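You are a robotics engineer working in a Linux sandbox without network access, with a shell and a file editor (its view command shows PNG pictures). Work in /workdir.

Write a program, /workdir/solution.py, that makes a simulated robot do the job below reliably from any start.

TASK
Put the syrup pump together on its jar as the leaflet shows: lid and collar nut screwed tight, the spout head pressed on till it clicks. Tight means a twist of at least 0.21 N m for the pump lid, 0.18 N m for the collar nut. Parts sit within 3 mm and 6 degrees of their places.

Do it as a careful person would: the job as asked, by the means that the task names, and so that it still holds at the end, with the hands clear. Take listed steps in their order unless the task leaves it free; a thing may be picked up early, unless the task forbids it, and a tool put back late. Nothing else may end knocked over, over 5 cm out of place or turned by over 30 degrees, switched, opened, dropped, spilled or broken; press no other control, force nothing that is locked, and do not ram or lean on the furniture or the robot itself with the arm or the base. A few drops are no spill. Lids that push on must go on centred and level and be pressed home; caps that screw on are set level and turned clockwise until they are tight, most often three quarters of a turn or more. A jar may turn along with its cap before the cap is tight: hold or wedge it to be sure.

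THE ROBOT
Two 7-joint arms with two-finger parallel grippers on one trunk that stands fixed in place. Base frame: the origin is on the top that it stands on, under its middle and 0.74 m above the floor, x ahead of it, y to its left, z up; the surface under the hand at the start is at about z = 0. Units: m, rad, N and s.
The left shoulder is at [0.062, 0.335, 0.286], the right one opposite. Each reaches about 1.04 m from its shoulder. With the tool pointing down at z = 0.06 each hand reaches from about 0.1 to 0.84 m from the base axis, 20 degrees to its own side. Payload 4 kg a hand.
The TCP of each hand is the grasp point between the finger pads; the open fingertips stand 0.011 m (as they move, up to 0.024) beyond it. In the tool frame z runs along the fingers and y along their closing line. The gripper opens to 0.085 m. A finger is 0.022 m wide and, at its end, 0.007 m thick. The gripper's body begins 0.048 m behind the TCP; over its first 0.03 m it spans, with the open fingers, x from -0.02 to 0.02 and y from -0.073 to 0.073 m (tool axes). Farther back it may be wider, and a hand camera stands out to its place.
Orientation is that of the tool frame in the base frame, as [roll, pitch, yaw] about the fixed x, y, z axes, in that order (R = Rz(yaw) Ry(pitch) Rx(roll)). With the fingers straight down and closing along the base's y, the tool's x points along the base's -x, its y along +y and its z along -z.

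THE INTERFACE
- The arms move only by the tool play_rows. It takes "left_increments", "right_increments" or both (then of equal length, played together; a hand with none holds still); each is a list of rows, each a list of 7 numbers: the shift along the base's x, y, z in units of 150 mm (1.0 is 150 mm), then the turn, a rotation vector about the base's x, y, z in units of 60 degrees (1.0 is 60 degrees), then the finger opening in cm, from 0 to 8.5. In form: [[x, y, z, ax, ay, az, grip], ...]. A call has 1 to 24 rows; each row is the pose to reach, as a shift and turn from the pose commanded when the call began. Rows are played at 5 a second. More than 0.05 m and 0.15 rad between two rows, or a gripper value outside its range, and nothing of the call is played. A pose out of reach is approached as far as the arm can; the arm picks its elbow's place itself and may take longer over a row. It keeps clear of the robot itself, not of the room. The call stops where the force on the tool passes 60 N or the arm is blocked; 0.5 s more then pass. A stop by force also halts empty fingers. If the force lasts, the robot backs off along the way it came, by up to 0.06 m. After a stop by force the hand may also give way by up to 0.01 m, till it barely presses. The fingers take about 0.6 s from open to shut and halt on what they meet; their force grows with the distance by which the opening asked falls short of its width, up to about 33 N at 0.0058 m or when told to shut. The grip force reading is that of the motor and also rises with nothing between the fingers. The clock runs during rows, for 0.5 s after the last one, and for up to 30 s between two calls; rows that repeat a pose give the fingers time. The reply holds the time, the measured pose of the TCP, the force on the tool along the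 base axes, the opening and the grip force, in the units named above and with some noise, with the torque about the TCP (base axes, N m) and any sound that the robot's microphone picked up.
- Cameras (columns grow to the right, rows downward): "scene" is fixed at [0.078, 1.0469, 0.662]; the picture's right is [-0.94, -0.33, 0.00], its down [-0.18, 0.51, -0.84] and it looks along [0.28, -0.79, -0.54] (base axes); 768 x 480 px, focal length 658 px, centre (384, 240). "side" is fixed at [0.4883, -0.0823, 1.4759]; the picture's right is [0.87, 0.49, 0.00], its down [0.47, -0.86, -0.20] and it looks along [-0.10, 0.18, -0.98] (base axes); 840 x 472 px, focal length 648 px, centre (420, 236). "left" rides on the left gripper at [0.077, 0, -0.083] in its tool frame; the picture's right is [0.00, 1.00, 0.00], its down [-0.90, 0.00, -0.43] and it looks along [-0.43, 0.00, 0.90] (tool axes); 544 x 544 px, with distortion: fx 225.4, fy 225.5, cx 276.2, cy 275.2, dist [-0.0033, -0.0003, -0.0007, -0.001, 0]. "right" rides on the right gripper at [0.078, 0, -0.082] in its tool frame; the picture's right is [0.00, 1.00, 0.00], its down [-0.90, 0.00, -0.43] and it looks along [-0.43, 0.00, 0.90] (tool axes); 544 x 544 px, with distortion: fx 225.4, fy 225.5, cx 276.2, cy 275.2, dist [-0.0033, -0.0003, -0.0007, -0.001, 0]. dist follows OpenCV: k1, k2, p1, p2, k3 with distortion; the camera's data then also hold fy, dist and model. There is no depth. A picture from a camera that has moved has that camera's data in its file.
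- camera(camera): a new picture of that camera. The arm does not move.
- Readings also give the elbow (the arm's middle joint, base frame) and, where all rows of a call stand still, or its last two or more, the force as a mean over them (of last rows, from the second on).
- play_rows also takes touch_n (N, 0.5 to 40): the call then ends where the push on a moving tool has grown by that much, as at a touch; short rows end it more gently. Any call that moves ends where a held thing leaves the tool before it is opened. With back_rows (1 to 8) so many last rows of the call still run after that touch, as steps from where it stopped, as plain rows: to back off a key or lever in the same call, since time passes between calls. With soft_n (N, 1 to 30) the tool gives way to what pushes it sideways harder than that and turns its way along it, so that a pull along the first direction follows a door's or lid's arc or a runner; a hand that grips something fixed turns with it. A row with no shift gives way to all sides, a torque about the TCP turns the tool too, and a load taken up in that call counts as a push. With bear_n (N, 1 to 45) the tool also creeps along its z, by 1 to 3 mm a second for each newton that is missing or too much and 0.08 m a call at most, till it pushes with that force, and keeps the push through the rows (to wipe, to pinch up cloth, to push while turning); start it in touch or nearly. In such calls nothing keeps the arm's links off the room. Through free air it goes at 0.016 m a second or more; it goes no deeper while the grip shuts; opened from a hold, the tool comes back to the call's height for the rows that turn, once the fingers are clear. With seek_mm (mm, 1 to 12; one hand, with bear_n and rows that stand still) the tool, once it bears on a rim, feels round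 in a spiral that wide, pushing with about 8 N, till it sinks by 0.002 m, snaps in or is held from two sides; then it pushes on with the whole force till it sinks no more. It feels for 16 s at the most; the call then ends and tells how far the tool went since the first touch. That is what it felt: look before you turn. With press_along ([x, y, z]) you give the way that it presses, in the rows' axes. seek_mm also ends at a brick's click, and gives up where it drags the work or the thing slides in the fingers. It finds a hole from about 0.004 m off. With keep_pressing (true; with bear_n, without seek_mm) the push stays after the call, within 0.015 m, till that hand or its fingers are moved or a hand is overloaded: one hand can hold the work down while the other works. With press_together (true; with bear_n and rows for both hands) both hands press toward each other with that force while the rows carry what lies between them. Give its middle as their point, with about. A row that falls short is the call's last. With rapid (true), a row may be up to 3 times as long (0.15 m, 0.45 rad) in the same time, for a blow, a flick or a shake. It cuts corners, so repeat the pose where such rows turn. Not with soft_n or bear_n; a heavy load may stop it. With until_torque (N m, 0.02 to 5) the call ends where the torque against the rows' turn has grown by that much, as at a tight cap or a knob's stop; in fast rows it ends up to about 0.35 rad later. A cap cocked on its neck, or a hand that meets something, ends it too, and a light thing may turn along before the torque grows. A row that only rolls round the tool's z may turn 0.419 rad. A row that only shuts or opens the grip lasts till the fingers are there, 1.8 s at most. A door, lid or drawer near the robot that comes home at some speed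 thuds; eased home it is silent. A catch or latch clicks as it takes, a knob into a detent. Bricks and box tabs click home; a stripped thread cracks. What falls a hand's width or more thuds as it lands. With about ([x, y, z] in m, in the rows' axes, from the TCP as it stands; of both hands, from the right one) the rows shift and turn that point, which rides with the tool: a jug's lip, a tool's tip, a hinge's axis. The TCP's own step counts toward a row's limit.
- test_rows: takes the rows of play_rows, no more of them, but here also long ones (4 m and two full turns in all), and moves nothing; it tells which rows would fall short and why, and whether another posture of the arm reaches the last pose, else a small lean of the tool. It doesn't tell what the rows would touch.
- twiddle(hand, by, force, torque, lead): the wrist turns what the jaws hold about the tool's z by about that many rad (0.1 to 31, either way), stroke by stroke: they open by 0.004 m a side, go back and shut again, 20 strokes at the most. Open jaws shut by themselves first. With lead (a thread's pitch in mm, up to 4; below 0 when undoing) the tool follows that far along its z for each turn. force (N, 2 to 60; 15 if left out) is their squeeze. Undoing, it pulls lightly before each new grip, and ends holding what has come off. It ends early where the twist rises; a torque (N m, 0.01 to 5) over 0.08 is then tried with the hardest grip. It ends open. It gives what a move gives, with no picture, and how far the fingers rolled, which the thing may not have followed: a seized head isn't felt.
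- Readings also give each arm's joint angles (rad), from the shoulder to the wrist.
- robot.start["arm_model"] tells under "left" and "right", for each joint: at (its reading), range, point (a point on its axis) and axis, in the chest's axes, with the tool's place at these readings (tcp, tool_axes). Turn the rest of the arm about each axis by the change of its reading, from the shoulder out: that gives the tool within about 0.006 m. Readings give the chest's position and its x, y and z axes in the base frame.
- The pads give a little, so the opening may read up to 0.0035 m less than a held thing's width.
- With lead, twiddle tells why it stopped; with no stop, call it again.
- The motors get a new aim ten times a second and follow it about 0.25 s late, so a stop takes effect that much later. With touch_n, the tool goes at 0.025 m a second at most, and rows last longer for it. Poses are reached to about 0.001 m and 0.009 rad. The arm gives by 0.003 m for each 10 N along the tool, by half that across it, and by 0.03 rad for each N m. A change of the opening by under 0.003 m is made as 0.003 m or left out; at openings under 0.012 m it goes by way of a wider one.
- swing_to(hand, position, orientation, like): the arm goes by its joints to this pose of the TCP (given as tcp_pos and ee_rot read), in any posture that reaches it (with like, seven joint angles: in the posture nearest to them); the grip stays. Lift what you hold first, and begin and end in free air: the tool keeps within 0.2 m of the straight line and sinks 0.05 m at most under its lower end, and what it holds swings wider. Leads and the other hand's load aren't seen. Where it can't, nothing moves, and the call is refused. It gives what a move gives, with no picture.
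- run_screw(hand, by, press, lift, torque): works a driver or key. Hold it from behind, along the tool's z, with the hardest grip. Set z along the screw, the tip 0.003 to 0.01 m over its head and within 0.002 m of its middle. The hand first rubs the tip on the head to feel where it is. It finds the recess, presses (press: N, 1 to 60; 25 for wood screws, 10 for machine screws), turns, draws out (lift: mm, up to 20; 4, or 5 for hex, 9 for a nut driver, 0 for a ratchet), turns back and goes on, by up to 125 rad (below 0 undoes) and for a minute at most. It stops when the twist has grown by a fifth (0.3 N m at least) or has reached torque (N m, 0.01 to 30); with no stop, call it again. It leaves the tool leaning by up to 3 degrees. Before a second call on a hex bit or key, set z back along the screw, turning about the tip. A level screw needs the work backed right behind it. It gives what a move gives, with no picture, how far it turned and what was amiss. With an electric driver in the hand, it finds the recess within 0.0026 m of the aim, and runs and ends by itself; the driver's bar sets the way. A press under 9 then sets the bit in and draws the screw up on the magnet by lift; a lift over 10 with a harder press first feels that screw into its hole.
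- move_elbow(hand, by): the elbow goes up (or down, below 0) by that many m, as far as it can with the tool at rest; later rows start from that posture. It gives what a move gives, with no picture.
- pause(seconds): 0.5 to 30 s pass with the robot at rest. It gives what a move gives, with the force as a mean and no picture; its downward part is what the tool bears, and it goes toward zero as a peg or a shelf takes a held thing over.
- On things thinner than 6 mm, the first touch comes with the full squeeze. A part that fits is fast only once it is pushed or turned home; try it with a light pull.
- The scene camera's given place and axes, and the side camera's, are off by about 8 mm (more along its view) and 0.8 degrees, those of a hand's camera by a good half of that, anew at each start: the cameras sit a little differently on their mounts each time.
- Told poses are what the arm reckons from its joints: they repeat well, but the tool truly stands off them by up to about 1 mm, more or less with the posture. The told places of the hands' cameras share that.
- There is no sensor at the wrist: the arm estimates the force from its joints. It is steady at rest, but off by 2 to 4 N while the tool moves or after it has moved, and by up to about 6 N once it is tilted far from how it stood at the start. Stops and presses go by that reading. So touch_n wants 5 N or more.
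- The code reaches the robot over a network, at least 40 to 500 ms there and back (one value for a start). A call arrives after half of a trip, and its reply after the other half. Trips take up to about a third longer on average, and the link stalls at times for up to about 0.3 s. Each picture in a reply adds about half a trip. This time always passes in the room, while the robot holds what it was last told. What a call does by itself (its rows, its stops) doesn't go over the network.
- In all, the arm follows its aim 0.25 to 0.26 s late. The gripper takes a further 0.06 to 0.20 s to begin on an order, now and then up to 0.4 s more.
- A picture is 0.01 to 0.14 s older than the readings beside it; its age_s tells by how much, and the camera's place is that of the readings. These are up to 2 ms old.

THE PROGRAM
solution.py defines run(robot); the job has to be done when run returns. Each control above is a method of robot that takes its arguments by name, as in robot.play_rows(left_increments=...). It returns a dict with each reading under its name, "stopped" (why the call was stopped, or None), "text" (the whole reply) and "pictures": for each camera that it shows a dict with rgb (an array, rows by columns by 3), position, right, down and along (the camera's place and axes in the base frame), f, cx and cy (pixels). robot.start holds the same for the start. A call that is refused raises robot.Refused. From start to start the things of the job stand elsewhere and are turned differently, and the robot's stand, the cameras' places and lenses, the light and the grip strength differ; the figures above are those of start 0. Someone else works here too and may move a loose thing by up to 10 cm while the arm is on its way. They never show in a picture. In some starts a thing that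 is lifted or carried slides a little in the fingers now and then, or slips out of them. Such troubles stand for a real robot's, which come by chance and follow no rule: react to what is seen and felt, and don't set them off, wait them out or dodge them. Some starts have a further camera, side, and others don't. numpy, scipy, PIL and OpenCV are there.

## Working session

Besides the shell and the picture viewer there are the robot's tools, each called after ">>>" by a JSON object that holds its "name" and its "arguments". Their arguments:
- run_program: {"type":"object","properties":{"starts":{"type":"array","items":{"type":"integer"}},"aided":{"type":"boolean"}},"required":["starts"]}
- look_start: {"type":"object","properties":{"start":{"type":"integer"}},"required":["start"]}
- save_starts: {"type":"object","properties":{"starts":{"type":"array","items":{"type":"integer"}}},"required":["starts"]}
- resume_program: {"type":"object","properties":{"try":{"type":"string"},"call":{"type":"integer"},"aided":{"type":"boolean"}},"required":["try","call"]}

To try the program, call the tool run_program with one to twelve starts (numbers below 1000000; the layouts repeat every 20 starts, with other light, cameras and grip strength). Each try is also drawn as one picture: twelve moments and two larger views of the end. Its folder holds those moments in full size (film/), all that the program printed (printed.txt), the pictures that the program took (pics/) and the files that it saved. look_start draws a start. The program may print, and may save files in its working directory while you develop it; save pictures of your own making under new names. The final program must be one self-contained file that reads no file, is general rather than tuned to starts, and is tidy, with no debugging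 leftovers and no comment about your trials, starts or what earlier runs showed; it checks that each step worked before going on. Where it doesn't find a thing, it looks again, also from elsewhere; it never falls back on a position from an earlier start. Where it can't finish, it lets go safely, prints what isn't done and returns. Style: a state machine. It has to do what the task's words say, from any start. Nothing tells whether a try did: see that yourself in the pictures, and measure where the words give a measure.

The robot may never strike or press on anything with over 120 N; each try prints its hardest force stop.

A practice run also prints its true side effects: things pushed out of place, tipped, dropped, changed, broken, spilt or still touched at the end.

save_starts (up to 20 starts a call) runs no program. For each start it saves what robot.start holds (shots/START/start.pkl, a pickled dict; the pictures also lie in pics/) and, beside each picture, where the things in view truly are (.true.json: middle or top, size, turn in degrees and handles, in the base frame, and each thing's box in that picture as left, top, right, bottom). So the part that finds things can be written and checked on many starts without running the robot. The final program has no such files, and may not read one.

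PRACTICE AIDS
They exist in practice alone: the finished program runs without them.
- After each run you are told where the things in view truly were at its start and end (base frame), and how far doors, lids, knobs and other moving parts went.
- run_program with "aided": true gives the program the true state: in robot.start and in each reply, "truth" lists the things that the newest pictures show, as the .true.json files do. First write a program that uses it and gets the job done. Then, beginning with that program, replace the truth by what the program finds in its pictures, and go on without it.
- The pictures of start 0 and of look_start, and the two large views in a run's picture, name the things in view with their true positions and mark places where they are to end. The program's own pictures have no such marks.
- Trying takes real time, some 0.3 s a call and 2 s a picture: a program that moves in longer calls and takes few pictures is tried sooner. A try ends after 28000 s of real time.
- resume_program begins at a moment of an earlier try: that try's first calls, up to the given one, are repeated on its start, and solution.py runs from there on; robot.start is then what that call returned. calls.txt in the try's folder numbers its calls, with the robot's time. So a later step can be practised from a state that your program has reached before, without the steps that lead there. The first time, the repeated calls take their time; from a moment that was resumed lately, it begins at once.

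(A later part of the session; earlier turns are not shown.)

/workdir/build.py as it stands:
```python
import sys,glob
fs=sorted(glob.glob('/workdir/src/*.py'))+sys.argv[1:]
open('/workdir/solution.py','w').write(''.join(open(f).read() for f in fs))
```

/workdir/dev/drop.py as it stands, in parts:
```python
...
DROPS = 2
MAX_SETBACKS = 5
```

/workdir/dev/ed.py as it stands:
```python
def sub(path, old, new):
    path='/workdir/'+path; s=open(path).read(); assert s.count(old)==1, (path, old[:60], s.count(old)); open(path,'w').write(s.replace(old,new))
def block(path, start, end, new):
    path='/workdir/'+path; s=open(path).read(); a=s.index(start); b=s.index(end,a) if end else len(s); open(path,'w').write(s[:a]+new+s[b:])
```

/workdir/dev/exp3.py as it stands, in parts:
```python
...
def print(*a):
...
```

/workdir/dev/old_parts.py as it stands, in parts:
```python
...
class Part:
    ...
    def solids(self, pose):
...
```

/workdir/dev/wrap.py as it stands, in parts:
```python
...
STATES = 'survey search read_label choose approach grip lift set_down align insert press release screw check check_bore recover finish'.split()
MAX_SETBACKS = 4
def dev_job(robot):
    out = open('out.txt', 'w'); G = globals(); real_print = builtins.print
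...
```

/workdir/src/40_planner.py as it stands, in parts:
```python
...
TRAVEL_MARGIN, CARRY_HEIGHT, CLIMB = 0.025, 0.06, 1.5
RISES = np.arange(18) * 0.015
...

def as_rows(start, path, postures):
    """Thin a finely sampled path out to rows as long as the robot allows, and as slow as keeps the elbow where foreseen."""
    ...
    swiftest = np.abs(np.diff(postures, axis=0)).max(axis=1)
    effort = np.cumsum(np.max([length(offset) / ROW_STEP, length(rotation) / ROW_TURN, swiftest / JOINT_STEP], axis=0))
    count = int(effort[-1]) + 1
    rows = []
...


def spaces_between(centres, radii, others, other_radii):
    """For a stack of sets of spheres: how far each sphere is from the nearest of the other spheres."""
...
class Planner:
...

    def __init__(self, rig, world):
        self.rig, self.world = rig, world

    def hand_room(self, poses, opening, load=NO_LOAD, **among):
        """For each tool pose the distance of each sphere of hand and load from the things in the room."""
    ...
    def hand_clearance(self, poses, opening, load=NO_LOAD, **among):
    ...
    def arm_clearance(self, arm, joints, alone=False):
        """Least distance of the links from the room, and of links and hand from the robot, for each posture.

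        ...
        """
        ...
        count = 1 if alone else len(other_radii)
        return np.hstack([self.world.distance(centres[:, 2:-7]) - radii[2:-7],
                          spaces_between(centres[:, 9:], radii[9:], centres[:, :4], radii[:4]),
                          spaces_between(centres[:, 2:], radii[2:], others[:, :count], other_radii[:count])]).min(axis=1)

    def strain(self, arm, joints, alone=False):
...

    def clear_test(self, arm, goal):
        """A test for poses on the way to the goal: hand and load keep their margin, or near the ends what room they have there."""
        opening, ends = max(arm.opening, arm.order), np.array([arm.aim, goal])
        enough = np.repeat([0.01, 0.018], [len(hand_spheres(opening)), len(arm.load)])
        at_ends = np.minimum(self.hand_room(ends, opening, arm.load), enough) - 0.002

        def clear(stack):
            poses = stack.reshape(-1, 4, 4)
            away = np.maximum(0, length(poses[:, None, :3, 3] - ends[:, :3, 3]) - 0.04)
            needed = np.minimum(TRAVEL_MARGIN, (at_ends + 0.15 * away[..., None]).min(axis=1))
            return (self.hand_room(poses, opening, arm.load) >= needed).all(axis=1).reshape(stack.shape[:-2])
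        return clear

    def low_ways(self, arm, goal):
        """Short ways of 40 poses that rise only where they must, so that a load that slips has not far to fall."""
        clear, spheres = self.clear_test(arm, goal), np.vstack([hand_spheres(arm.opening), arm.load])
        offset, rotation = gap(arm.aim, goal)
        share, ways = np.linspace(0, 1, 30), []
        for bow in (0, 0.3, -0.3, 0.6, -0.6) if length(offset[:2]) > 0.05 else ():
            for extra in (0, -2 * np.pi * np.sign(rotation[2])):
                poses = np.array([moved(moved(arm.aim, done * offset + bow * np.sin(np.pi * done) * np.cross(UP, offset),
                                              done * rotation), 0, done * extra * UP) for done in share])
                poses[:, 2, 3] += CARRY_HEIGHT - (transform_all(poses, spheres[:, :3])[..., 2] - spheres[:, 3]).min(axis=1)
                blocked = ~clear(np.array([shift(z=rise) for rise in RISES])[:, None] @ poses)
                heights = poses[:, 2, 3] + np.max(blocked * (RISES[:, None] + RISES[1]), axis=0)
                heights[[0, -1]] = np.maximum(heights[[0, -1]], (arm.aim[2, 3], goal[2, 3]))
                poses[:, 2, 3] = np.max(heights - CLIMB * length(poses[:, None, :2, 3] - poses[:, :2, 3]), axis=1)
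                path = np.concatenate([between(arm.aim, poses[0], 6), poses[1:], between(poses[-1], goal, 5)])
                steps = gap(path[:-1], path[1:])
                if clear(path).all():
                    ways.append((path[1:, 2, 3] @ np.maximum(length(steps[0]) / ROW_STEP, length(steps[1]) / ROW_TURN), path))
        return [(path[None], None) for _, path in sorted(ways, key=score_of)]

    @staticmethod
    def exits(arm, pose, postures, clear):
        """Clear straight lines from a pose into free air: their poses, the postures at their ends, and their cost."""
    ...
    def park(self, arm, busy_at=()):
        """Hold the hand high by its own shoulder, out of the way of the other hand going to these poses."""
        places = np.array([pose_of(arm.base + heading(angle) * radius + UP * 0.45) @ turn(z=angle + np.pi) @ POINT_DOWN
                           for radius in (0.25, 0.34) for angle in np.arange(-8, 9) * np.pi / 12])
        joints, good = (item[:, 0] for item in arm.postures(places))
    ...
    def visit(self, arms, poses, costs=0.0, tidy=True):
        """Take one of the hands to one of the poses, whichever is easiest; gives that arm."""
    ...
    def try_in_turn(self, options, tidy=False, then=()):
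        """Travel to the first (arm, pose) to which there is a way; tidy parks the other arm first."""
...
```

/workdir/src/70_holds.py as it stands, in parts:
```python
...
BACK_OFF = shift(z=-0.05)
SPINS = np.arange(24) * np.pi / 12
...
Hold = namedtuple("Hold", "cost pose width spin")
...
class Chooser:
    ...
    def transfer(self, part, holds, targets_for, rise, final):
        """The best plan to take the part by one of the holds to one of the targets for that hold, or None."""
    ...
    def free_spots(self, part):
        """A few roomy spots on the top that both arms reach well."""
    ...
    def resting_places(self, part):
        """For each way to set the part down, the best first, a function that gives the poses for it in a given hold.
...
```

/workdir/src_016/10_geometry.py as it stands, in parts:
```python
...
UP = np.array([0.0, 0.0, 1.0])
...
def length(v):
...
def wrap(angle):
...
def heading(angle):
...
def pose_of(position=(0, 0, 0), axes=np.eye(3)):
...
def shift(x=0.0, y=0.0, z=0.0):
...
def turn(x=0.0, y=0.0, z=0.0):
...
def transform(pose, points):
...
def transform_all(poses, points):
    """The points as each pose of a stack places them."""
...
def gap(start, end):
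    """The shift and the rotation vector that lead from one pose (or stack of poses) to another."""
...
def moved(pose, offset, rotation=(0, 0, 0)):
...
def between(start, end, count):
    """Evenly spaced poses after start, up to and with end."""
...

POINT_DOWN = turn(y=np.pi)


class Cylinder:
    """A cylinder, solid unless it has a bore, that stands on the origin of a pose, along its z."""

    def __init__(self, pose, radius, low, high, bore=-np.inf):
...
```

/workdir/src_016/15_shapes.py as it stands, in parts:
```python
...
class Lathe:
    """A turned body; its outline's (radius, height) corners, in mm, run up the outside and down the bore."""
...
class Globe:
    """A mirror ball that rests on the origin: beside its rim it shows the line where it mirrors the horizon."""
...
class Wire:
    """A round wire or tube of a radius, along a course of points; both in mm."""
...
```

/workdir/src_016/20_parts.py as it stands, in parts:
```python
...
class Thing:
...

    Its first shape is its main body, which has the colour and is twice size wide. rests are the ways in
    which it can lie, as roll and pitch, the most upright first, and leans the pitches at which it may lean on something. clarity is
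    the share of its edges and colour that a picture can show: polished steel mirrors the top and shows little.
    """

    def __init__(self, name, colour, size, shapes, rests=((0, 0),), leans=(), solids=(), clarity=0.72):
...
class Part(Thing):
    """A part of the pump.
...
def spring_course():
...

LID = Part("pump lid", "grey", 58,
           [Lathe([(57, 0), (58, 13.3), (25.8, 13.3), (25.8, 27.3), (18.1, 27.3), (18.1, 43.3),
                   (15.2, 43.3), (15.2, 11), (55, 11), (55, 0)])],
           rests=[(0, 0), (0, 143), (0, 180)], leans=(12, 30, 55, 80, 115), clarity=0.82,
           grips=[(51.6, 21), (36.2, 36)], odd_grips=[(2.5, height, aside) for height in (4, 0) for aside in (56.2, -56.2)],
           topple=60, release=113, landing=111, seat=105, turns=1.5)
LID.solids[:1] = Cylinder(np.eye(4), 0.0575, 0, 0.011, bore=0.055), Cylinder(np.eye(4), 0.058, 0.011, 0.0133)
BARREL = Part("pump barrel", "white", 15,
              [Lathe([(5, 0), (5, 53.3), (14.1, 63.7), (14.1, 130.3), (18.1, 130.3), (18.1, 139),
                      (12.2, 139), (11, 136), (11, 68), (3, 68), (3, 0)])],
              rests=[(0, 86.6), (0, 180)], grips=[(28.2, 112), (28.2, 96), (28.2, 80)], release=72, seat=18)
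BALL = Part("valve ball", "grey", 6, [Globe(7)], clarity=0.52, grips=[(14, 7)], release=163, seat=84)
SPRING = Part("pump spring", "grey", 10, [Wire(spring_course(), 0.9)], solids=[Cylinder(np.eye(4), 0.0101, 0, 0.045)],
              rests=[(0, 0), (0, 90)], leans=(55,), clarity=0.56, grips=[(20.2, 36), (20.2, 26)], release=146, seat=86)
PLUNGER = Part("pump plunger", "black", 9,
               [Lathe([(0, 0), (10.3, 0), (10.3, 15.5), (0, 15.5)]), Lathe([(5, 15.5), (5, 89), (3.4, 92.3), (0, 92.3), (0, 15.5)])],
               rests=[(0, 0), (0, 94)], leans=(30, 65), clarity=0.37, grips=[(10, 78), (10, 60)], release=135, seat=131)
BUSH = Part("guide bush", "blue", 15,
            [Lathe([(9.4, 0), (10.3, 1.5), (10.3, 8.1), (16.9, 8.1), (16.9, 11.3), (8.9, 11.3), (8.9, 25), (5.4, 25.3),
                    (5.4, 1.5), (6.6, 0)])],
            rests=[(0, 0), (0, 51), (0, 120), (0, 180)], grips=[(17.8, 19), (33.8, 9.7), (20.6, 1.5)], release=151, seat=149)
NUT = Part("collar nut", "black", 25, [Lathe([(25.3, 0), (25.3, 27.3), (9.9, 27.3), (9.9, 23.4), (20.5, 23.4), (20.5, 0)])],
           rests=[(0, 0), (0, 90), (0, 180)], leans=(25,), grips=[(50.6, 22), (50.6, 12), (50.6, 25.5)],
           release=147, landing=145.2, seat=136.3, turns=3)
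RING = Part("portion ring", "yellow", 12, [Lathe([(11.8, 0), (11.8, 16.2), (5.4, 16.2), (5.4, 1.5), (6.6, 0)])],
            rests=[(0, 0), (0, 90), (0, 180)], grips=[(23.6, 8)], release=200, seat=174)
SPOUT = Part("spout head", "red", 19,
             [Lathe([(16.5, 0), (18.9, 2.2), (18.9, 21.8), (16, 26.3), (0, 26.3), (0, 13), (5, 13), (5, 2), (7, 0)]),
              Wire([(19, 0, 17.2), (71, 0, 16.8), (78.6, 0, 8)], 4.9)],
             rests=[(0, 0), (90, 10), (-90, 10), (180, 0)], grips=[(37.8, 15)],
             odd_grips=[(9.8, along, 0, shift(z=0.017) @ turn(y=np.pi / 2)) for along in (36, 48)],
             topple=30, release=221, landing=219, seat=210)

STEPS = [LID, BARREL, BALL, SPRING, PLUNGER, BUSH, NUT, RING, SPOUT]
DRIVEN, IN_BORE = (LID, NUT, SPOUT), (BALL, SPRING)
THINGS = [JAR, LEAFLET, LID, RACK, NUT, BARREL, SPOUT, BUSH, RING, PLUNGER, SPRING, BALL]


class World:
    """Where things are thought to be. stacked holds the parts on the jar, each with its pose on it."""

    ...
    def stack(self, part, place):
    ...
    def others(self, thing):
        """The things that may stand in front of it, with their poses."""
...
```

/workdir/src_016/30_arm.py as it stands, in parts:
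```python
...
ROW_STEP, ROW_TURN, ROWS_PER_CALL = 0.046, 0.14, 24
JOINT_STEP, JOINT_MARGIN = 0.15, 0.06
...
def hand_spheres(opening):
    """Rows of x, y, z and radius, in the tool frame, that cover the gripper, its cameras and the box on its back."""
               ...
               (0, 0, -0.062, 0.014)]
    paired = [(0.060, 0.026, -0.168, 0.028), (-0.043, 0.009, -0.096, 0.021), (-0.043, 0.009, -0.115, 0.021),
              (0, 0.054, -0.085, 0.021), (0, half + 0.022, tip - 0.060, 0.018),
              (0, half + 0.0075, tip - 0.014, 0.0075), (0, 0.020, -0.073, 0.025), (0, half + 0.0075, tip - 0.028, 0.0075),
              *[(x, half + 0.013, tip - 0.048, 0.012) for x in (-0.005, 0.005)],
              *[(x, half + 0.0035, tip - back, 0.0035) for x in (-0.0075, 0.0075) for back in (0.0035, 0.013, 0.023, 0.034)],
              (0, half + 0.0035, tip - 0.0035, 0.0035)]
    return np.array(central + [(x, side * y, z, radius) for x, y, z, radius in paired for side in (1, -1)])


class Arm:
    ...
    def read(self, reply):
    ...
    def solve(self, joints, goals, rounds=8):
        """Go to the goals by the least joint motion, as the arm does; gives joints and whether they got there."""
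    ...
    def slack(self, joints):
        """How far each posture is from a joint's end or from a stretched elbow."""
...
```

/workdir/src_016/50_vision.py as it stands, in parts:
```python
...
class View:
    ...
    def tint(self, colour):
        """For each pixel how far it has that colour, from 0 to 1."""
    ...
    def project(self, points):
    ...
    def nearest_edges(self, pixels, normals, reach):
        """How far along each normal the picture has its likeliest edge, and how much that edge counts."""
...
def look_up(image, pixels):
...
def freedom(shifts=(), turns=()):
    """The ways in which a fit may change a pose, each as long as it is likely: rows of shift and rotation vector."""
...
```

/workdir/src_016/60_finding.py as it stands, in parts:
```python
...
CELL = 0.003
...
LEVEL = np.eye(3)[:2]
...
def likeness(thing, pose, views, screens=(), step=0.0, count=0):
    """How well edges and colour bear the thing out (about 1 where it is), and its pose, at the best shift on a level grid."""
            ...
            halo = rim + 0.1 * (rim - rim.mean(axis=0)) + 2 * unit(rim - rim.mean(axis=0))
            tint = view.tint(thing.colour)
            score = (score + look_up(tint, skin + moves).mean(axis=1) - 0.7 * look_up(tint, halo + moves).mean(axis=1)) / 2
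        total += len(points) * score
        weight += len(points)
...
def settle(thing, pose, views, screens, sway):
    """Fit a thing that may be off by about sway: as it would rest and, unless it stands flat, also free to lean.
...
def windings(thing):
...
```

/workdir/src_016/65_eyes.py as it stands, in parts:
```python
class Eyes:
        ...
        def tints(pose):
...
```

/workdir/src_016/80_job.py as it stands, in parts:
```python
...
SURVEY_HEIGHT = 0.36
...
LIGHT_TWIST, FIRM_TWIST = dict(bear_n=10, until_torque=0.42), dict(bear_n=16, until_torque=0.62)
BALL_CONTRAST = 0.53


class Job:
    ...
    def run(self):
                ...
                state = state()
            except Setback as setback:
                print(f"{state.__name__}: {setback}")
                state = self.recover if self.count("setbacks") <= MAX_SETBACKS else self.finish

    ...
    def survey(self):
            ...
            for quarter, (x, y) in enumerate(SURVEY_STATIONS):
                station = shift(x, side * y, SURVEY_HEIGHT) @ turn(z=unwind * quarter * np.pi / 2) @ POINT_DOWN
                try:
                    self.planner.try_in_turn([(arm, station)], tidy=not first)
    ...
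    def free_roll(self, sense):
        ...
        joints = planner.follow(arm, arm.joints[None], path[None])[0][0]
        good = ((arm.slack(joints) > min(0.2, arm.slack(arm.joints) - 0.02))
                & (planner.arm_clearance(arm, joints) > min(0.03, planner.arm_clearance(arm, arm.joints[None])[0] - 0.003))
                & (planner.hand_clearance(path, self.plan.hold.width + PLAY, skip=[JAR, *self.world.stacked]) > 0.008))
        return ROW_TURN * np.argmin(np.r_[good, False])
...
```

```bash
cd /workdir; export OMP_NUM_THREADS=1; python3 - <<'EOF'
exec(open('dev/ed.py').read())
block('src/40_planner.py','    def clear_test(','    def low_ways(','''    def clear_test(self, arm, goal):
        """A test for poses on the way to the goal.

        The hand, with its load or with its fingers on their way, keeps a margin; near the ends what room it has there.
        """
        narrow, wide = sorted((arm.opening, arm.order or arm.opening))
        load, ends = hand_spheres(narrow) if wide - narrow > 0.005 else arm.load, np.array([arm.aim, goal])
        enough = np.repeat([0.01, 0.018 if len(arm.load) else 0.01], [len(hand_spheres(wide)), len(load)])
        at_ends = np.minimum(self.hand_room(ends, wide, load), enough) - 0.002

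        def clear(stack):
            poses = stack.reshape(-1, 4, 4)
            away = np.maximum(0, length(poses[:, None, :3, 3] - ends[:, :3, 3]) - 0.04)
            needed = np.minimum(TRAVEL_MARGIN, (at_ends + 0.15 * away[..., None]).min(axis=1))
            return (self.hand_room(poses, wide, load) >= needed).all(axis=1).reshape(stack.shape[:-2])
        return clear

''')
EOF
awk 'length>120{print FILENAME":"FNR": "length}' src/*.py | wc -l; awk 'length>120{print FILENAME":"FNR":"$0}' src/*.py
```

```text
43
src/20_parts.py:12:    which it can lie, as roll and pitch, the most upright first, and leans the pitches at which it may lean on something. clarity is
src/20_parts.py:105:           grips=[(51.6, 21), (36.2, 36)], odd_grips=[(2.5, height, aside) for height in (4, 0) for aside in (56.2, -56.2)],
src/20_parts.py:116:               [Lathe([(0, 0), (10.3, 0), (10.3, 15.5), (0, 15.5)]), Lathe([(5, 15.5), (5, 89), (3.4, 92.3), (0, 92.3), (0, 15.5)])],
src/20_parts.py:121:            rests=[(0, 0), (0, 51), (0, 120), (0, 180)], grips=[(17.8, 19), (33.8, 9.7), (20.6, 1.5)], release=151, seat=149)
src/20_parts.py:122:NUT = Part("collar nut", "black", 25, [Lathe([(25.3, 0), (25.3, 27.3), (9.9, 27.3), (9.9, 23.4), (20.5, 23.4), (20.5, 0)])],
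src/30_arm.py:26:              (0, half + 0.0075, tip - 0.014, 0.0075), (0, 0.020, -0.073, 0.025), (0, half + 0.0075, tip - 0.028, 0.0075),
src/30_arm.py:28:              *[(x, half + 0.0035, tip - back, 0.0035) for x in (-0.0075, 0.0075) for back in (0.0035, 0.013, 0.023, 0.034)],
src/30_arm.py:40:    HAND = np.array([(0, 0.03, -0.015, 0.036), (0, -0.03, -0.015, 0.036), (0, 0.04, -0.07, 0.045), (0, -0.04, -0.07, 0.045),
src/30_arm.py:129:        """Centres, for each posture, and radii of a few spheres that cover the whole arm; the last seven are the hand."""
src/40_planner.py:19:    """Thin a finely sampled path out to rows as long as the robot allows, and as slow as keeps the elbow where foreseen."""
src/40_planner.py:63:                          spaces_between(centres[:, 2:], radii[2:], others[:, :count], other_radii[:count])]).min(axis=1)
src/40_planner.py:123:                poses = np.array([moved(moved(arm.aim, done * offset + bow * np.sin(np.pi * done) * np.cross(UP, offset),
src/40_planner.py:125:                poses[:, 2, 3] += CARRY_HEIGHT - (transform_all(poses, spheres[:, :3])[..., 2] - spheres[:, 3]).min(axis=1)
src/40_planner.py:133:                    ways.append((path[1:, 2, 3] @ np.maximum(length(steps[0]) / ROW_STEP, length(steps[1]) / ROW_TURN), path))
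src/50_vision.py:63:            self.maps[colour] = np.clip(np.minimum(shades - low, high - shades) / (0.18, 0.1, 0.35), 0, 1).prod(axis=2).astype(np.float32)
src/50_vision.py:67:        """For each pixel the way that edges run there, as a vector of twice their angle; it is short where they are faint."""
src/50_vision.py:112:            near = np.flatnonzero(seen & (length(np.cross(rays, transform(pose, thing.centre) - self.eye)) < thing.reach))
src/50_vision.py:122:        strips = cv2.remap(self.tones, spots.reshape(-1, len(offsets), 2), None, cv2.INTER_CUBIC).reshape(3, len(pixels), -1, 3)
src/50_vision.py:134:        return np.sum((self.project(points + 1e-5 * np.eye(3)[:, None]) - self.project(points)) * normals, axis=2).T / 1e-5
src/50_vision.py:157:                pieces.append((np.hstack([pull, np.cross(points - pivot, pull)]) @ ways.T, *view.nearest_edges(pixels, normals, reach)))
src/50_vision.py:164:            step = np.linalg.solve((slopes.T * weights) @ slopes + np.eye(len(ways)), slopes.T @ (weights * offsets) - amounts)
src/60_finding.py:42:    """How well edges and colour bear the thing out (about 1 where it is), and its pose, at the best shift on a level grid."""
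src/60_finding.py:61:            score = (score + look_up(tint, skin + moves).mean(axis=1) - 0.7 * look_up(tint, halo + moves).mean(axis=1)) / 2
src/60_finding.py:80:        weight = np.where(grid[..., 2] > 0.05, look_up(view.free, pixels), look_up(open_, pixels)) / length(level - view.eye) ** 2
src/60_finding.py:84:    near, wide = (ndimage.uniform_filter(share, 1 + 2 * int(factor * thing.size / CELL), mode="nearest") for factor in (0.7, 2.2))
src/60_finding.py:110:        ways = freedom([*sway * LEVEL, UP * (0.003 if loose else 0.0003)], [*LEVEL * (0.08 if loose else 0.0003), UP * 0.15])
src/60_finding.py:141:    guesses = [pose] + [likeness(thing, pose @ turn(z=angle), views, screens, span / 8, 8)[1] for angle in windings(thing)]
src/65_eyes.py:96:        guess = spins[np.argmax(ndimage.gaussian_filter1d([np.sum(tints(pose) - 0.5) for pose in spins], 1, mode="wrap"))]
src/70_holds.py:56:            holds += [Hold(cost, poses[i], width, 0.0 if part is SPOUT else spins[spin[i]]) for cost, i in zip(costs, good)]
src/70_holds.py:135:        spots = np.reshape([pose_of(spot) @ turn(z=yaw) for spot in self.free_spots(part) for yaw in SPINS[::2]], (-1, 4, 4))
src/70_holds.py:139:                attitudes = [turn(*lean * axis) @ side for side in sides for axis in heading(SPINS[::3 if lean else 24])]
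src/70_holds.py:146:        return next(filter(None, (self.transfer(part, holds, places, 0.05, False) for places in self.resting_places(part))), None)
src/70_holds.py:168:        holds = [hold for hold in self.holds(part, [grip for grip in part.grips if grip.width == part.grips[0].width], [0.0])
src/80_job.py:79:                poses = np.array([pose_of(spot + UP * height) @ turn(z=yaw) @ POINT_DOWN for height in heights for yaw in yaws])
src/80_job.py:97:            poses = np.array([pose_of(jar[:3, 3] + heading(angle) * distance + UP * height) @ turn(z=angle + np.pi) @ POINT_DOWN
src/80_job.py:100:                arm = self.planner.visit(self.rig.arms, poses, [abs(angle - bearing) + 5 * height for angle, _, height in choices])
src/80_job.py:257:        beside = [moved(over, heading(angle) * distance + UP * 0.015) for angle in SPINS[::3] for distance in (0.05, 0.11, 0.18)]
src/80_job.py:259:                                   if self.planner.hand_clearance(between(over, pose, 4), arm.opening, arm.load).min() > 0.006]])
src/80_job.py:262:        self.planner.try_in_turn([(arm, pose) for pose in [*stands[np.argsort(costs)[:3]], over]], then=[over, low, low @ BACK_OFF])
src/80_job.py:342:            stopped = angle > 0.05 and self.twist(angle, 0.022 if careful else ROW_TURN, FIRM_TWIST if stops else LIGHT_TWIST)
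src/80_job.py:345:                self.regrip(min(self.free_roll(-1), max(0.7, part.thread + 0.7 - self.turned[part] - self.free_roll(1))))
src/80_job.py:355:                & (planner.arm_clearance(arm, joints) > min(0.03, planner.arm_clearance(arm, arm.joints[None])[0] - 0.003))
src/80_job.py:429:        """A view from above the pump, with the hand over it or else the camera, and turned to a bearing if one is given."""
```

```bash
cd /workdir; export OMP_NUM_THREADS=1; python3 - <<'EOF'
exec(open('dev/ed.py').read())
p='src/20_parts.py'
sub(p,'''    Its first shape is its main body, which has the colour and is twice size wide. rests are the ways in
    which it can lie, as roll and pitch, the most upright first, and leans the pitches at which it may lean on something. clarity is
    the share of its edges and colour that a picture can show: polished steel mirrors the top and shows little.
''','''    Its first shape is its main body, which has the colour and is twice size wide.
    rests are the ways in which it can lie, as roll and pitch, the most upright first;
    leans are the pitches at which it may lean on something.
    clarity is the share of its edges and colour that a picture can show: polished steel shows little.
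''')
block(p,'LID = Part(','STEPS = [','''LID = Part("pump lid", "grey", 58,
           [Lathe([(57, 0), (58, 13.3), (25.8, 13.3), (25.8, 27.3), (18.1, 27.3), (18.1, 43.3),
                   (15.2, 43.3), (15.2, 11), (55, 11), (55, 0)])],
           rests=[(0, 0), (0, 143), (0, 180)], leans=(12, 30, 55, 80, 115), clarity=0.82,
           grips=[(51.6, 21), (36.2, 36)],
           odd_grips=[(2.5, height, aside) for height in (4, 0) for aside in (56.2, -56.2)],
           topple=60, release=113, landing=111, seat=105, turns=1.5)
LID.solids[:1] = Cylinder(np.eye(4), 0.0575, 0, 0.011, bore=0.055), Cylinder(np.eye(4), 0.058, 0.011, 0.0133)
BARREL = Part("pump barrel", "white", 15,
              [Lathe([(5, 0), (5, 53.3), (14.1, 63.7), (14.1, 130.3), (18.1, 130.3), (18.1, 139),
                      (12.2, 139), (11, 136), (11, 68), (3, 68), (3, 0)])],
              rests=[(0, 86.6), (0, 180)], grips=[(28.2, 112), (28.2, 96), (28.2, 80)], release=72, seat=18)
BALL = Part("valve ball", "grey", 6, [Globe(7)], clarity=0.52, grips=[(14, 7)], release=163, seat=84)
SPRING = Part("pump spring", "grey", 10, [Wire(spring_course(), 0.9)], solids=[Cylinder(np.eye(4), 0.0101, 0, 0.045)],
              rests=[(0, 0), (0, 90)], leans=(55,), clarity=0.56,
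              grips=[(20.2, 36), (20.2, 26)], release=146, seat=86)
PLUNGER = Part("pump plunger", "black", 9,
               [Lathe([(0, 0), (10.3, 0), (10.3, 15.5), (0, 15.5)]),
                Lathe([(5, 15.5), (5, 89), (3.4, 92.3), (0, 92.3), (0, 15.5)])],
               rests=[(0, 0), (0, 94)], leans=(30, 65), clarity=0.37,
               grips=[(10, 78), (10, 60)], release=135, seat=131)
BUSH = Part("guide bush", "blue", 15,
            [Lathe([(9.4, 0), (10.3, 1.5), (10.3, 8.1), (16.9, 8.1), (16.9, 11.3), (8.9, 11.3), (8.9, 25),
                    (5.4, 25.3), (5.4, 1.5), (6.6, 0)])],
            rests=[(0, 0), (0, 51), (0, 120), (0, 180)],
            grips=[(17.8, 19), (33.8, 9.7), (20.6, 1.5)], release=151, seat=149)
NUT = Part("collar nut", "black", 25,
           [Lathe([(25.3, 0), (25.3, 27.3), (9.9, 27.3), (9.9, 23.4), (20.5, 23.4), (20.5, 0)])],
           rests=[(0, 0), (0, 90), (0, 180)], leans=(25,), grips=[(50.6, 22), (50.6, 12), (50.6, 25.5)],
           release=147, landing=145.2, seat=136.3, turns=3)
RING = Part("portion ring", "yellow", 12, [Lathe([(11.8, 0), (11.8, 16.2), (5.4, 16.2), (5.4, 1.5), (6.6, 0)])],
            rests=[(0, 0), (0, 90), (0, 180)], grips=[(23.6, 8)], release=200, seat=174)
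SPOUT = Part("spout head", "red", 19,
             [Lathe([(16.5, 0), (18.9, 2.2), (18.9, 21.8), (16, 26.3), (0, 26.3), (0, 13), (5, 13), (5, 2), (7, 0)]),
              Wire([(19, 0, 17.2), (71, 0, 16.8), (78.6, 0, 8)], 4.9)],
             rests=[(0, 0), (90, 10), (-90, 10), (180, 0)], grips=[(37.8, 15)],
             odd_grips=[(9.8, along, 0, shift(z=0.017) @ turn(y=np.pi / 2)) for along in (36, 48)],
             topple=30, release=221, landing=219, seat=210)

''')

p='src/30_arm.py'
block(p,'    paired = [','    return np.array(central','''    paired = [(0.060, 0.026, -0.168, 0.028), (-0.043, 0.009, -0.096, 0.021), (-0.043, 0.009, -0.115, 0.021),
              (0, 0.054, -0.085, 0.021), (0, 0.020, -0.073, 0.025), (0, half + 0.022, tip - 0.060, 0.018),
              *[(x, half + 0.013, tip - 0.048, 0.012) for x in (-0.005, 0.005)],
              *[(0, half + 0.0075, tip - back, 0.0075) for back in (0.014, 0.028)],
              *[(x, half + 0.0035, tip - back, 0.0035)
                for x in (-0.0075, 0.0075) for back in (0.0035, 0.013, 0.023, 0.034)],
              (0, half + 0.0035, tip - 0.0035, 0.0035)]
''')
block(p,'    HAND = np.array(','\n    def __init__','''    HAND = np.array([(0, 0.03, -0.015, 0.036), (0, -0.03, -0.015, 0.036),
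                     (0, 0.04, -0.07, 0.045), (0, -0.04, -0.07, 0.045),
                     (-0.01, 0, -0.12, 0.056), (0.08, 0, -0.095, 0.034), (0.055, 0, -0.168, 0.05)])
''')
sub(p,'''"""Centres, for each posture, and radii of a few spheres that cover the whole arm; the last seven are the hand."""''',
 '''"""Centres, for each posture, and radii of a few spheres that cover the arm; the last seven are the hand."""''')

p='src/40_planner.py'
sub(p,'''"""Thin a finely sampled path out to rows as long as the robot allows, and as slow as keeps the elbow where foreseen."""''',
 '''"""Thin a finely sampled path out to rows that the robot allows, slow enough to keep the elbow where foreseen."""''')
sub(p,'''        return np.hstack([self.world.distance(centres[:, 2:-7]) - radii[2:-7],
                          spaces_between(centres[:, 9:], radii[9:], centres[:, :4], radii[:4]),
                          spaces_between(centres[:, 2:], radii[2:], others[:, :count], other_radii[:count])]).min(axis=1)
''','''        from_room = self.world.distance(centres[:, 2:-7]) - radii[2:-7]
        from_itself = spaces_between(centres[:, 9:], radii[9:], centres[:, :4], radii[:4])
        from_other = spaces_between(centres[:, 2:], radii[2:], others[:, :count], other_radii[:count])
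        return np.hstack([from_room, from_itself, from_other]).min(axis=1)
''')
block(p,'    def low_ways(','    @staticmethod\n    def exits','''    def low_ways(self, arm, goal):
        """Short ways of 40 poses that rise only where they must, so that a load is never higher than need be."""
        clear, spheres = self.clear_test(arm, goal), np.vstack([hand_spheres(arm.opening), arm.load])
        offset, rotation = gap(arm.aim, goal)
        share, ways = np.linspace(0, 1, 30), []
        for bow in (0, 0.3, -0.3, 0.6, -0.6) if length(offset[:2]) > 0.05 else ():
            shifts = np.outer(share, offset) + np.outer(bow * np.sin(np.pi * share), np.cross(UP, offset))
            for extra in (0, -2 * np.pi * np.sign(rotation[2])):
                poses = np.array([moved(moved(arm.aim, along, done * rotation), 0, done * extra * UP)
                                  for along, done in zip(shifts, share)])
                lowest = (transform_all(poses, spheres[:, :3])[..., 2] - spheres[:, 3]).min(axis=1)
                poses[:, 2, 3] += CARRY_HEIGHT - lowest
                blocked = ~clear(np.array([shift(z=rise) for rise in RISES])[:, None] @ poses)
                heights = poses[:, 2, 3] + np.max(blocked * (RISES[:, None] + RISES[1]), axis=0)
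                heights[[0, -1]] = np.maximum(heights[[0, -1]], (arm.aim[2, 3], goal[2, 3]))
                poses[:, 2, 3] = np.max(heights - CLIMB * length(poses[:, None, :2, 3] - poses[:, :2, 3]), axis=1)
                path = np.concatenate([between(arm.aim, poses[0], 6), poses[1:], between(poses[-1], goal, 5)])
                if clear(path).all():
                    ways.append((path[1:, 2, 3] @ rows_needed(*gap(path[:-1], path[1:])), path))
        return [(path[None], None) for _, path in sorted(ways, key=score_of)]

''')
sub(p,'''    effort = np.cumsum(np.max([length(offset) / ROW_STEP, length(rotation) / ROW_TURN, swiftest / JOINT_STEP], axis=0))
''','''    effort = np.cumsum(np.maximum(rows_needed(offset, rotation), swiftest / JOINT_STEP))
''')
sub(p,'def as_rows(','''def rows_needed(offset, rotation):
    return np.maximum(length(offset) / ROW_STEP, length(rotation) / ROW_TURN)


def as_rows(''')

p='src/50_vision.py'
sub(p,'''            self.maps[colour] = np.clip(np.minimum(shades - low, high - shades) / (0.18, 0.1, 0.35), 0, 1).prod(axis=2).astype(np.float32)
''','''            within = np.clip(np.minimum(shades - low, high - shades) / (0.18, 0.1, 0.35), 0, 1)
            self.maps[colour] = within.prod(axis=2).astype(np.float32)
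''')
sub(p,'''"""For each pixel the way that edges run there, as a vector of twice their angle; it is short where they are faint."""''',
 '''"""For each pixel the way that edges run there, as a vector of twice their angle; faint ones keep it short."""''')
sub(p,'''            near = np.flatnonzero(seen & (length(np.cross(rays, transform(pose, thing.centre) - self.eye)) < thing.reach))
''','''            passing = length(np.cross(rays, transform(pose, thing.centre) - self.eye))
            near = np.flatnonzero(seen & (passing < thing.reach))
''')
sub(p,'''        strips = cv2.remap(self.tones, spots.reshape(-1, len(offsets), 2), None, cv2.INTER_CUBIC).reshape(3, len(pixels), -1, 3)
''','''        strips = cv2.remap(self.tones, spots.reshape(-1, len(offsets), 2), None, cv2.INTER_CUBIC)
        strips = strips.reshape(3, len(pixels), -1, 3)
''')
sub(p,'''        return np.sum((self.project(points + 1e-5 * np.eye(3)[:, None]) - self.project(points)) * normals, axis=2).T / 1e-5
''','''        moves = self.project(points + 1e-5 * np.eye(3)[:, None]) - self.project(points)
        return np.sum(moves * normals, axis=2).T / 1e-5
''')
sub(p,'''                pieces.append((np.hstack([pull, np.cross(points - pivot, pull)]) @ ways.T, *view.nearest_edges(pixels, normals, reach)))
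''','''                slopes = np.hstack([pull, np.cross(points - pivot, pull)]) @ ways.T
                pieces.append((slopes, *view.nearest_edges(pixels, normals, reach)))
''')
sub(p,'''            step = np.linalg.solve((slopes.T * weights) @ slopes + np.eye(len(ways)), slopes.T @ (weights * offsets) - amounts)
''','''            weighed = slopes.T * weights
            step = np.linalg.solve(weighed @ slopes + np.eye(len(ways)), weighed @ offsets - amounts)
''')

p='src/60_finding.py'
sub(p,'''"""How well edges and colour bear the thing out (about 1 where it is), and its pose, at the best shift on a level grid."""''',
 '''"""How well edges and colour bear the thing out (about 1 where it is), and its pose, at the best level shift."""''')
sub(p,'''            tint = view.tint(thing.colour)
            score = (score + look_up(tint, skin + moves).mean(axis=1) - 0.7 * look_up(tint, halo + moves).mean(axis=1)) / 2
''','''            inside, outside = (look_up(view.tint(thing.colour), spots + moves).mean(axis=1) for spots in (skin, halo))
            score = (score + inside - 0.7 * outside) / 2
''')
sub(p,'''        weight = np.where(grid[..., 2] > 0.05, look_up(view.free, pixels), look_up(open_, pixels)) / length(level - view.eye) ** 2
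''','''        in_sight = np.where(grid[..., 2] > 0.05, look_up(view.free, pixels), look_up(open_, pixels))
        weight = in_sight / length(level - view.eye) ** 2
''')
sub(p,'''    near, wide = (ndimage.uniform_filter(share, 1 + 2 * int(factor * thing.size / CELL), mode="nearest") for factor in (0.7, 2.2))
''','''    near, wide = (ndimage.uniform_filter(share, 1 + 2 * int(factor * thing.size / CELL), mode="nearest")
                  for factor in (0.7, 2.2))
''')
sub(p,'''        ways = freedom([*sway * LEVEL, UP * (0.003 if loose else 0.0003)], [*LEVEL * (0.08 if loose else 0.0003), UP * 0.15])
''','''        rise, lean = (0.003, 0.08) if loose else (0.0003, 0.0003)
        ways = freedom([*sway * LEVEL, rise * UP], [*lean * LEVEL, 0.15 * UP])
''')
sub(p,'''    guesses = [pose] + [likeness(thing, pose @ turn(z=angle), views, screens, span / 8, 8)[1] for angle in windings(thing)]
    score, found = max((settle(thing, guess, views, screens, span / 2) for guess in guesses), key=score_of)
''','''    guesses = [likeness(thing, pose @ turn(z=angle), views, screens, span / 8, 8)[1] for angle in windings(thing)]
    score, found = max((settle(thing, guess, views, screens, span / 2) for guess in [pose, *guesses]), key=score_of)
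''')

p='src/65_eyes.py'
sub(p,'''        guess = spins[np.argmax(ndimage.gaussian_filter1d([np.sum(tints(pose) - 0.5) for pose in spins], 1, mode="wrap"))]
''','''        merits = ndimage.gaussian_filter1d([np.sum(tints(pose) - 0.5) for pose in spins], 1, mode="wrap")
        guess = spins[np.argmax(merits)]
''')

p='src/70_holds.py'
sub(p,'''            holds += [Hold(cost, poses[i], width, 0.0 if part is SPOUT else spins[spin[i]]) for cost, i in zip(costs, good)]
''','''            holds += [Hold(cost, poses[i], width, spins[spin[i]] * part.spins) for cost, i in zip(costs, good)]
''')
sub(p,'''        spots = np.reshape([pose_of(spot) @ turn(z=yaw) for spot in self.free_spots(part) for yaw in SPINS[::2]], (-1, 4, 4))
''','''        spots = [pose_of(spot) @ turn(z=yaw) for spot in self.free_spots(part) for yaw in SPINS[::2]]
        spots = np.reshape(spots, (-1, 4, 4))
''')
sub(p,'''                attitudes = [turn(*lean * axis) @ side for side in sides for axis in heading(SPINS[::3 if lean else 24])]
''','''                axes = heading(SPINS[::3] if lean else SPINS[:1])
                attitudes = [turn(*lean * axis) @ side for side in sides for axis in axes]
''')
sub(p,'''        return next(filter(None, (self.transfer(part, holds, places, 0.05, False) for places in self.resting_places(part))), None)
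''','''        plans = (self.transfer(part, holds, places, 0.05, False) for places in self.resting_places(part))
        return next(filter(None, plans), None)
''')
sub(p,'''        holds = [hold for hold in self.holds(part, [grip for grip in part.grips if grip.width == part.grips[0].width], [0.0])
''','''        grips = [grip for grip in part.grips if grip.width == part.grips[0].width]
        holds = [hold for hold in self.holds(part, grips, [0.0])
''')

p='src/80_job.py'
sub(p,'''                poses = np.array([pose_of(spot + UP * height) @ turn(z=yaw) @ POINT_DOWN for height in heights for yaw in yaws])
''','''                poses = np.array([pointing_down(spot + UP * height, yaw) for height in heights for yaw in yaws])
''')
sub(p,'''                station = shift(x, side * y, SURVEY_HEIGHT) @ turn(z=unwind * quarter * np.pi / 2) @ POINT_DOWN
''','''                station = pointing_down((x, side * y, SURVEY_HEIGHT), unwind * quarter * np.pi / 2)
''')
sub(p,'''            poses = np.array([pose_of(jar[:3, 3] + heading(angle) * distance + UP * height) @ turn(z=angle + np.pi) @ POINT_DOWN
                              for angle, distance, height in choices])
            try:
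                arm = self.planner.visit(self.rig.arms, poses, [abs(angle - bearing) + 5 * height for angle, _, height in choices])
''','''            poses = np.array([pointing_down(jar[:3, 3] + heading(angle) * distance + UP * height, angle + np.pi)
                              for angle, distance, height in choices])
            costs = [abs(angle - bearing) + 5 * height for angle, _, height in choices]
            try:
                arm = self.planner.visit(self.rig.arms, poses, costs)
''')
sub(p,'''        beside = [moved(over, heading(angle) * distance + UP * 0.015) for angle in SPINS[::3] for distance in (0.05, 0.11, 0.18)]
        stands = np.array([over, *[pose for pose in beside
                                   if self.planner.hand_clearance(between(over, pose, 4), arm.opening, arm.load).min() > 0.006]])
''','''        beside = [between(over, moved(over, out * distance + UP * 0.015), 4)
                  for out in heading(SPINS[::3]) for distance in (0.05, 0.11, 0.18)]
        stands = np.array([over, *[way[-1] for way in beside
                                   if self.planner.hand_clearance(way, arm.opening, arm.load).min() > 0.006]])
''')
sub(p,'''        self.planner.try_in_turn([(arm, pose) for pose in [*stands[np.argsort(costs)[:3]], over]], then=[over, low, low @ BACK_OFF])
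''','''        stands = [*stands[np.argsort(costs)[:3]], over]
        self.planner.try_in_turn([(arm, stand) for stand in stands], then=[over, low, low @ BACK_OFF])
''')
sub(p,'''            stopped = angle > 0.05 and self.twist(angle, 0.022 if careful else ROW_TURN, FIRM_TWIST if stops else LIGHT_TWIST)
''','''            effort = FIRM_TWIST if stops else LIGHT_TWIST
            stopped = angle > 0.05 and self.twist(angle, 0.022 if careful else ROW_TURN, effort)
''')
sub(p,'''                self.regrip(min(self.free_roll(-1), max(0.7, part.thread + 0.7 - self.turned[part] - self.free_roll(1))))
''','''                wanted = part.thread + 0.7 - self.turned[part] - self.free_roll(1)
                self.regrip(min(self.free_roll(-1), max(0.7, wanted)))
''')
sub(p,'''        good = ((arm.slack(joints) > min(0.2, arm.slack(arm.joints) - 0.02))
                & (planner.arm_clearance(arm, joints) > min(0.03, planner.arm_clearance(arm, arm.joints[None])[0] - 0.003))
''','''        room_now = planner.arm_clearance(arm, arm.joints[None])[0]
        good = ((arm.slack(joints) > min(0.2, arm.slack(arm.joints) - 0.02))
                & (planner.arm_clearance(arm, joints) > min(0.03, room_now - 0.003))
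''')
sub(p,'''"""A view from above the pump, with the hand over it or else the camera, and turned to a bearing if one is given."""''',
 '''"""A view from above the pump, with the hand or the camera over it; a bearing over 0 turns the hand."""''')
sub('src/10_geometry.py','''POINT_DOWN = turn(y=np.pi)
''','''POINT_DOWN = turn(y=np.pi)


def pointing_down(position, yaw):
    return pose_of(position) @ turn(z=yaw) @ POINT_DOWN
''')
sub('src/40_planner.py','''        places = np.array([pose_of(arm.base + heading(angle) * radius + UP * 0.45) @ turn(z=angle + np.pi) @ POINT_DOWN
''','''        places = np.array([pointing_down(arm.base + heading(angle) * radius + UP * 0.45, angle + np.pi)
''')
sub(p,'''            except Setback as setback:
                print(f"{state.__name__}: {setback}")
''','''            except (Setback, ValueError, LookupError) as setback:
                print(f"{state.__name__}: {setback}")
''')
EOF
awk 'length>120{print FILENAME":"FNR":"$0}' src/*.py; grep -n "spins" src/*.py | head -20
```

```text
src/20_parts.py:28:        self.spins = self.round or len(shapes) == 1
src/20_parts.py:29:        self.centre = shapes[0].skin.mean(axis=0) * (UP if self.spins else 1)
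src/20_parts.py:39:        if self.spins:
src/65_eyes.py:95:        spins = [jar @ shift(z=height) @ turn(z=spin * DEGREE) for spin in range(0, 360 if part is SPOUT else 1, 3)]
src/65_eyes.py:96:        merits = ndimage.gaussian_filter1d([np.sum(tints(pose) - 0.5) for pose in spins], 1, mode="wrap")
src/65_eyes.py:97:        guess = spins[np.argmax(merits)]
src/70_holds.py:42:            spins = SPINS if abs(upward[2]) > 0.9 else np.arctan2(upward[1], upward[0]) + LEVEL_SPINS
src/70_holds.py:43:            spun = np.array([grip.frame @ turn(z=spin) @ shift(y=grip.aside) for spin in spins])
src/70_holds.py:47:            spin, _, spot = np.unravel_index(np.arange(len(poses)), (len(spins), len(tilts), len(PAD_SPOTS)))
src/70_holds.py:55:                     + slant_of(tools[good]) ** 2 + 4 * np.abs(tools[good, 2, 1]) * (len(spins) < len(SPINS)))
src/70_holds.py:56:            holds += [Hold(cost, poses[i], width, spins[spin[i]] * part.spins) for cost, i in zip(costs, good)]
```

```bash
cd /workdir; export OMP_NUM_THREADS=1; python3 - <<'EOF'
exec(open('dev/ed.py').read())
p='src/80_job.py'
sub(p,'except (Setback, ValueError, LookupError) as setback:','except TROUBLES as setback:')
sub(p,'''            except Setback as setback:
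                print(f"finish: {setback}")''','''            except TROUBLES as setback:
                print(f"finish: {setback}")''')
sub(p,'BALL_CONTRAST = 0.53\n','''BALL_CONTRAST = 0.53
TROUBLES = Setback, ValueError, LookupError  # a fit or a plan that cannot be worked out counts as a setback too
''')
sub('dev/wrap.py',"MAX_SETBACKS = 4\n","MAX_SETBACKS = 5\n")
EOF
(python3 dev/t_carry.py 0 1 2 3 4 5 6 7 8 9 > /tmp/c0.txt 2>&1 &) ; python3 dev/t_carry.py 10 11 12 13 14 15 16 17 18 19 > /tmp/c1.txt 2>&1; sleep 20; cat /tmp/c0.txt /tmp/c1.txt | grep -v "pump is put" | cut -c1-170
```

```text
0 clock 512 cpu 33 rows 115 mean 0.130 sum 14.9 over .26: 0 lsw 0 (0.0005, 'insert valve ball') (0.0625, 'insert pump barrel')
1 clock 527 cpu 40 rows 150 mean 0.118 sum 17.7 over .26: 0 lsw 0 (0.0005, 'insert valve ball') (-0.0328, 'survey pump lid')
2 clock 516 cpu 32 rows 149 mean 0.173 sum 25.8 over .26: 23 lsw 0 (0.0005, 'insert valve ball') (-0.0193, 'survey pump lid')
     align guide bush (guide bush) rows 40 max 0.43 mean 0.29 swing 0 dist 0.47 rot 2.09 q7 -0.2 -> 2.2 bear 1.0 q [ 1.4  0.7 -0.2  1.8  0.1  0.9 -0.2]
3 clock 562 cpu 45 rows 158 mean 0.103 sum 16.3 over .26: 0 lsw 0 (0.0005, 'insert valve ball') (0.0128, 'approach spout head')
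4 clock 518 cpu 39 rows 136 mean 0.110 sum 15.0 over .26: 0 lsw 0 (0.0005, 'insert pump spring') (0.063, 'set_down pump barrel')
5 clock 515 cpu 31 rows 122 mean 0.122 sum 14.9 over .26: 0 lsw 0 (0.0006, 'insert valve ball') (0.0232, 'approach pump barrel')
     align spout head (spout head) rows 27 max 0.24 mean 0.10 swing 0 dist 0.49 rot 2.97 q7 0.8 -> 0.8 
6 clock 519 cpu 34 rows 115 mean 0.124 sum 14.2 over .26: 0 lsw 0 (0.0005, 'insert valve ball') (0.0615, 'approach valve ball')
7 clock 527 cpu 36 rows 132 mean 0.129 sum 17.0 over .26: 0 lsw 1 (0.0005, 'insert valve ball') (0.0431, 'approach valve ball')
     align pump barrel (pump barrel) rows 7 max 0.24 mean 0.16 swing 1 dist 0.30 rot 1.53 q7 -2.7 -> -2.8 bear 1.6 q [ 0.6  0.6 -0.3  2.2  0.2  0.2 -2.7] [no s0.8 c0.067]
8 clock 500 cpu 33 rows 124 mean 0.150 sum 18.6 over .26: 0 lsw 0 (0.0005, 'insert pump spring') (0.054, 'approach pump barrel')
     align pump barrel (pump barrel) rows 35 max 0.21 mean 0.18 swing 0 dist 0.48 rot 2.12 q7 -0.6 -> 2.0 
9 clock 501 cpu 35 rows 113 mean 0.136 sum 15.4 over .26: 0 lsw 0 (0.0005, 'insert pump spring') (0.015, 'align pump barrel')
10 clock 537 cpu 35 rows 149 mean 0.110 sum 16.4 over .26: 0 lsw 0 (0.0005, 'insert pump spring') (0.0376, 'set_down pump barrel')
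     set_down pump barrel (pump barrel) rows 16 max 0.16 mean 0.10 swing 0 dist 0.40 rot 0.51 q7 -1.3 -> -0.2 
11 clock 516 cpu 34 rows 127 mean 0.149 sum 18.9 over .26: 0 lsw 0 (0.0006, 'insert valve ball') (0.0219, 'approach spout head')
     align pump barrel (pump barrel) rows 29 max 0.24 mean 0.19 swing 0 dist 0.37 rot 3.02 q7 -0.6 -> 2.2 
12 clock 530 cpu 35 rows 129 mean 0.174 sum 22.5 over .26: 20 lsw 0 (0.0005, 'insert valve ball') (0.0076, 'survey pump lid')
     align pump lid (pump lid) rows 30 max 0.47 mean 0.31 swing 0 dist 0.29 rot 0.72 q7 -0.4 -> -1.9 bear 1.0 q [-0.   1.2 -0.8  1.1  0.9  1.  -0.4] [ok sinf c-0.118] [ok
13 clock 527 cpu 33 rows 114 mean 0.128 sum 14.6 over .26: 0 lsw 0 (0.0005, 'insert valve ball') (-0.0073, 'survey pump lid')
14 clock 487 cpu 34 rows 109 mean 0.129 sum 14.0 over .26: 0 lsw 0 (0.0006, 'insert valve ball') (0.0616, 'grip portion ring')
15 clock 531 cpu 42 rows 181 mean 0.125 sum 22.6 over .26: 9 lsw 0 (0.0003, 'set_down spout head') (0.0612, 'grip collar nut')
     set_down spout head (spout head) rows 32 max 0.30 mean 0.21 swing 0 dist 0.50 rot 2.65 q7 -2.3 -> -2.1 bear 1.0 q [ 0.6  1.   0.9  2.3 -0.6  1.1 -2.3]
16 clock 497 cpu 34 rows 119 mean 0.162 sum 19.3 over .26: 9 lsw 0 (0.0005, 'insert pump spring') (0.0169, 'align spout head')
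     align spout head (spout head) rows 27 max 0.30 mean 0.24 swing 0 dist 0.47 rot 2.83 q7 0.4 -> -1.9 bear 1.0 q [ 1.2  1.1 -0.4  0.9  0.2  0.9  0.4]
17 clock 529 cpu 36 rows 153 mean 0.107 sum 16.4 over .26: 0 lsw 0 (0.0005, 'insert valve ball') (0.0616, 'approach valve ball')
18 clock 526 cpu 38 rows 147 mean 0.113 sum 16.6 over .26: 0 lsw 0 (0.0005, 'insert valve ball') (0.0567, 'grip spout head')
19 clock 499 cpu 37 rows 110 mean 0.156 sum 17.2 over .26: 10 lsw 0 (0.001, 'grip portion ring') (0.0218, 'approach spout head')
     align spout head (spout head) rows 22 max 0.30 mean 0.24 swing 0 dist 0.37 rot 2.13 q7 2.3 -> 1.0 bear 1.0 q [1.7 0.8 0.  1.7 0.3 0.5 2.3]
```

```bash
cd /workdir; python3 build.py; wc solution.py; python3 -c "import solution; print(solution.run)"; rm -rf src_017; cp -r src src_017
```

```text
  2198  14155 118286 solution.py
<function run at 0x7f0880f0ede0>
```

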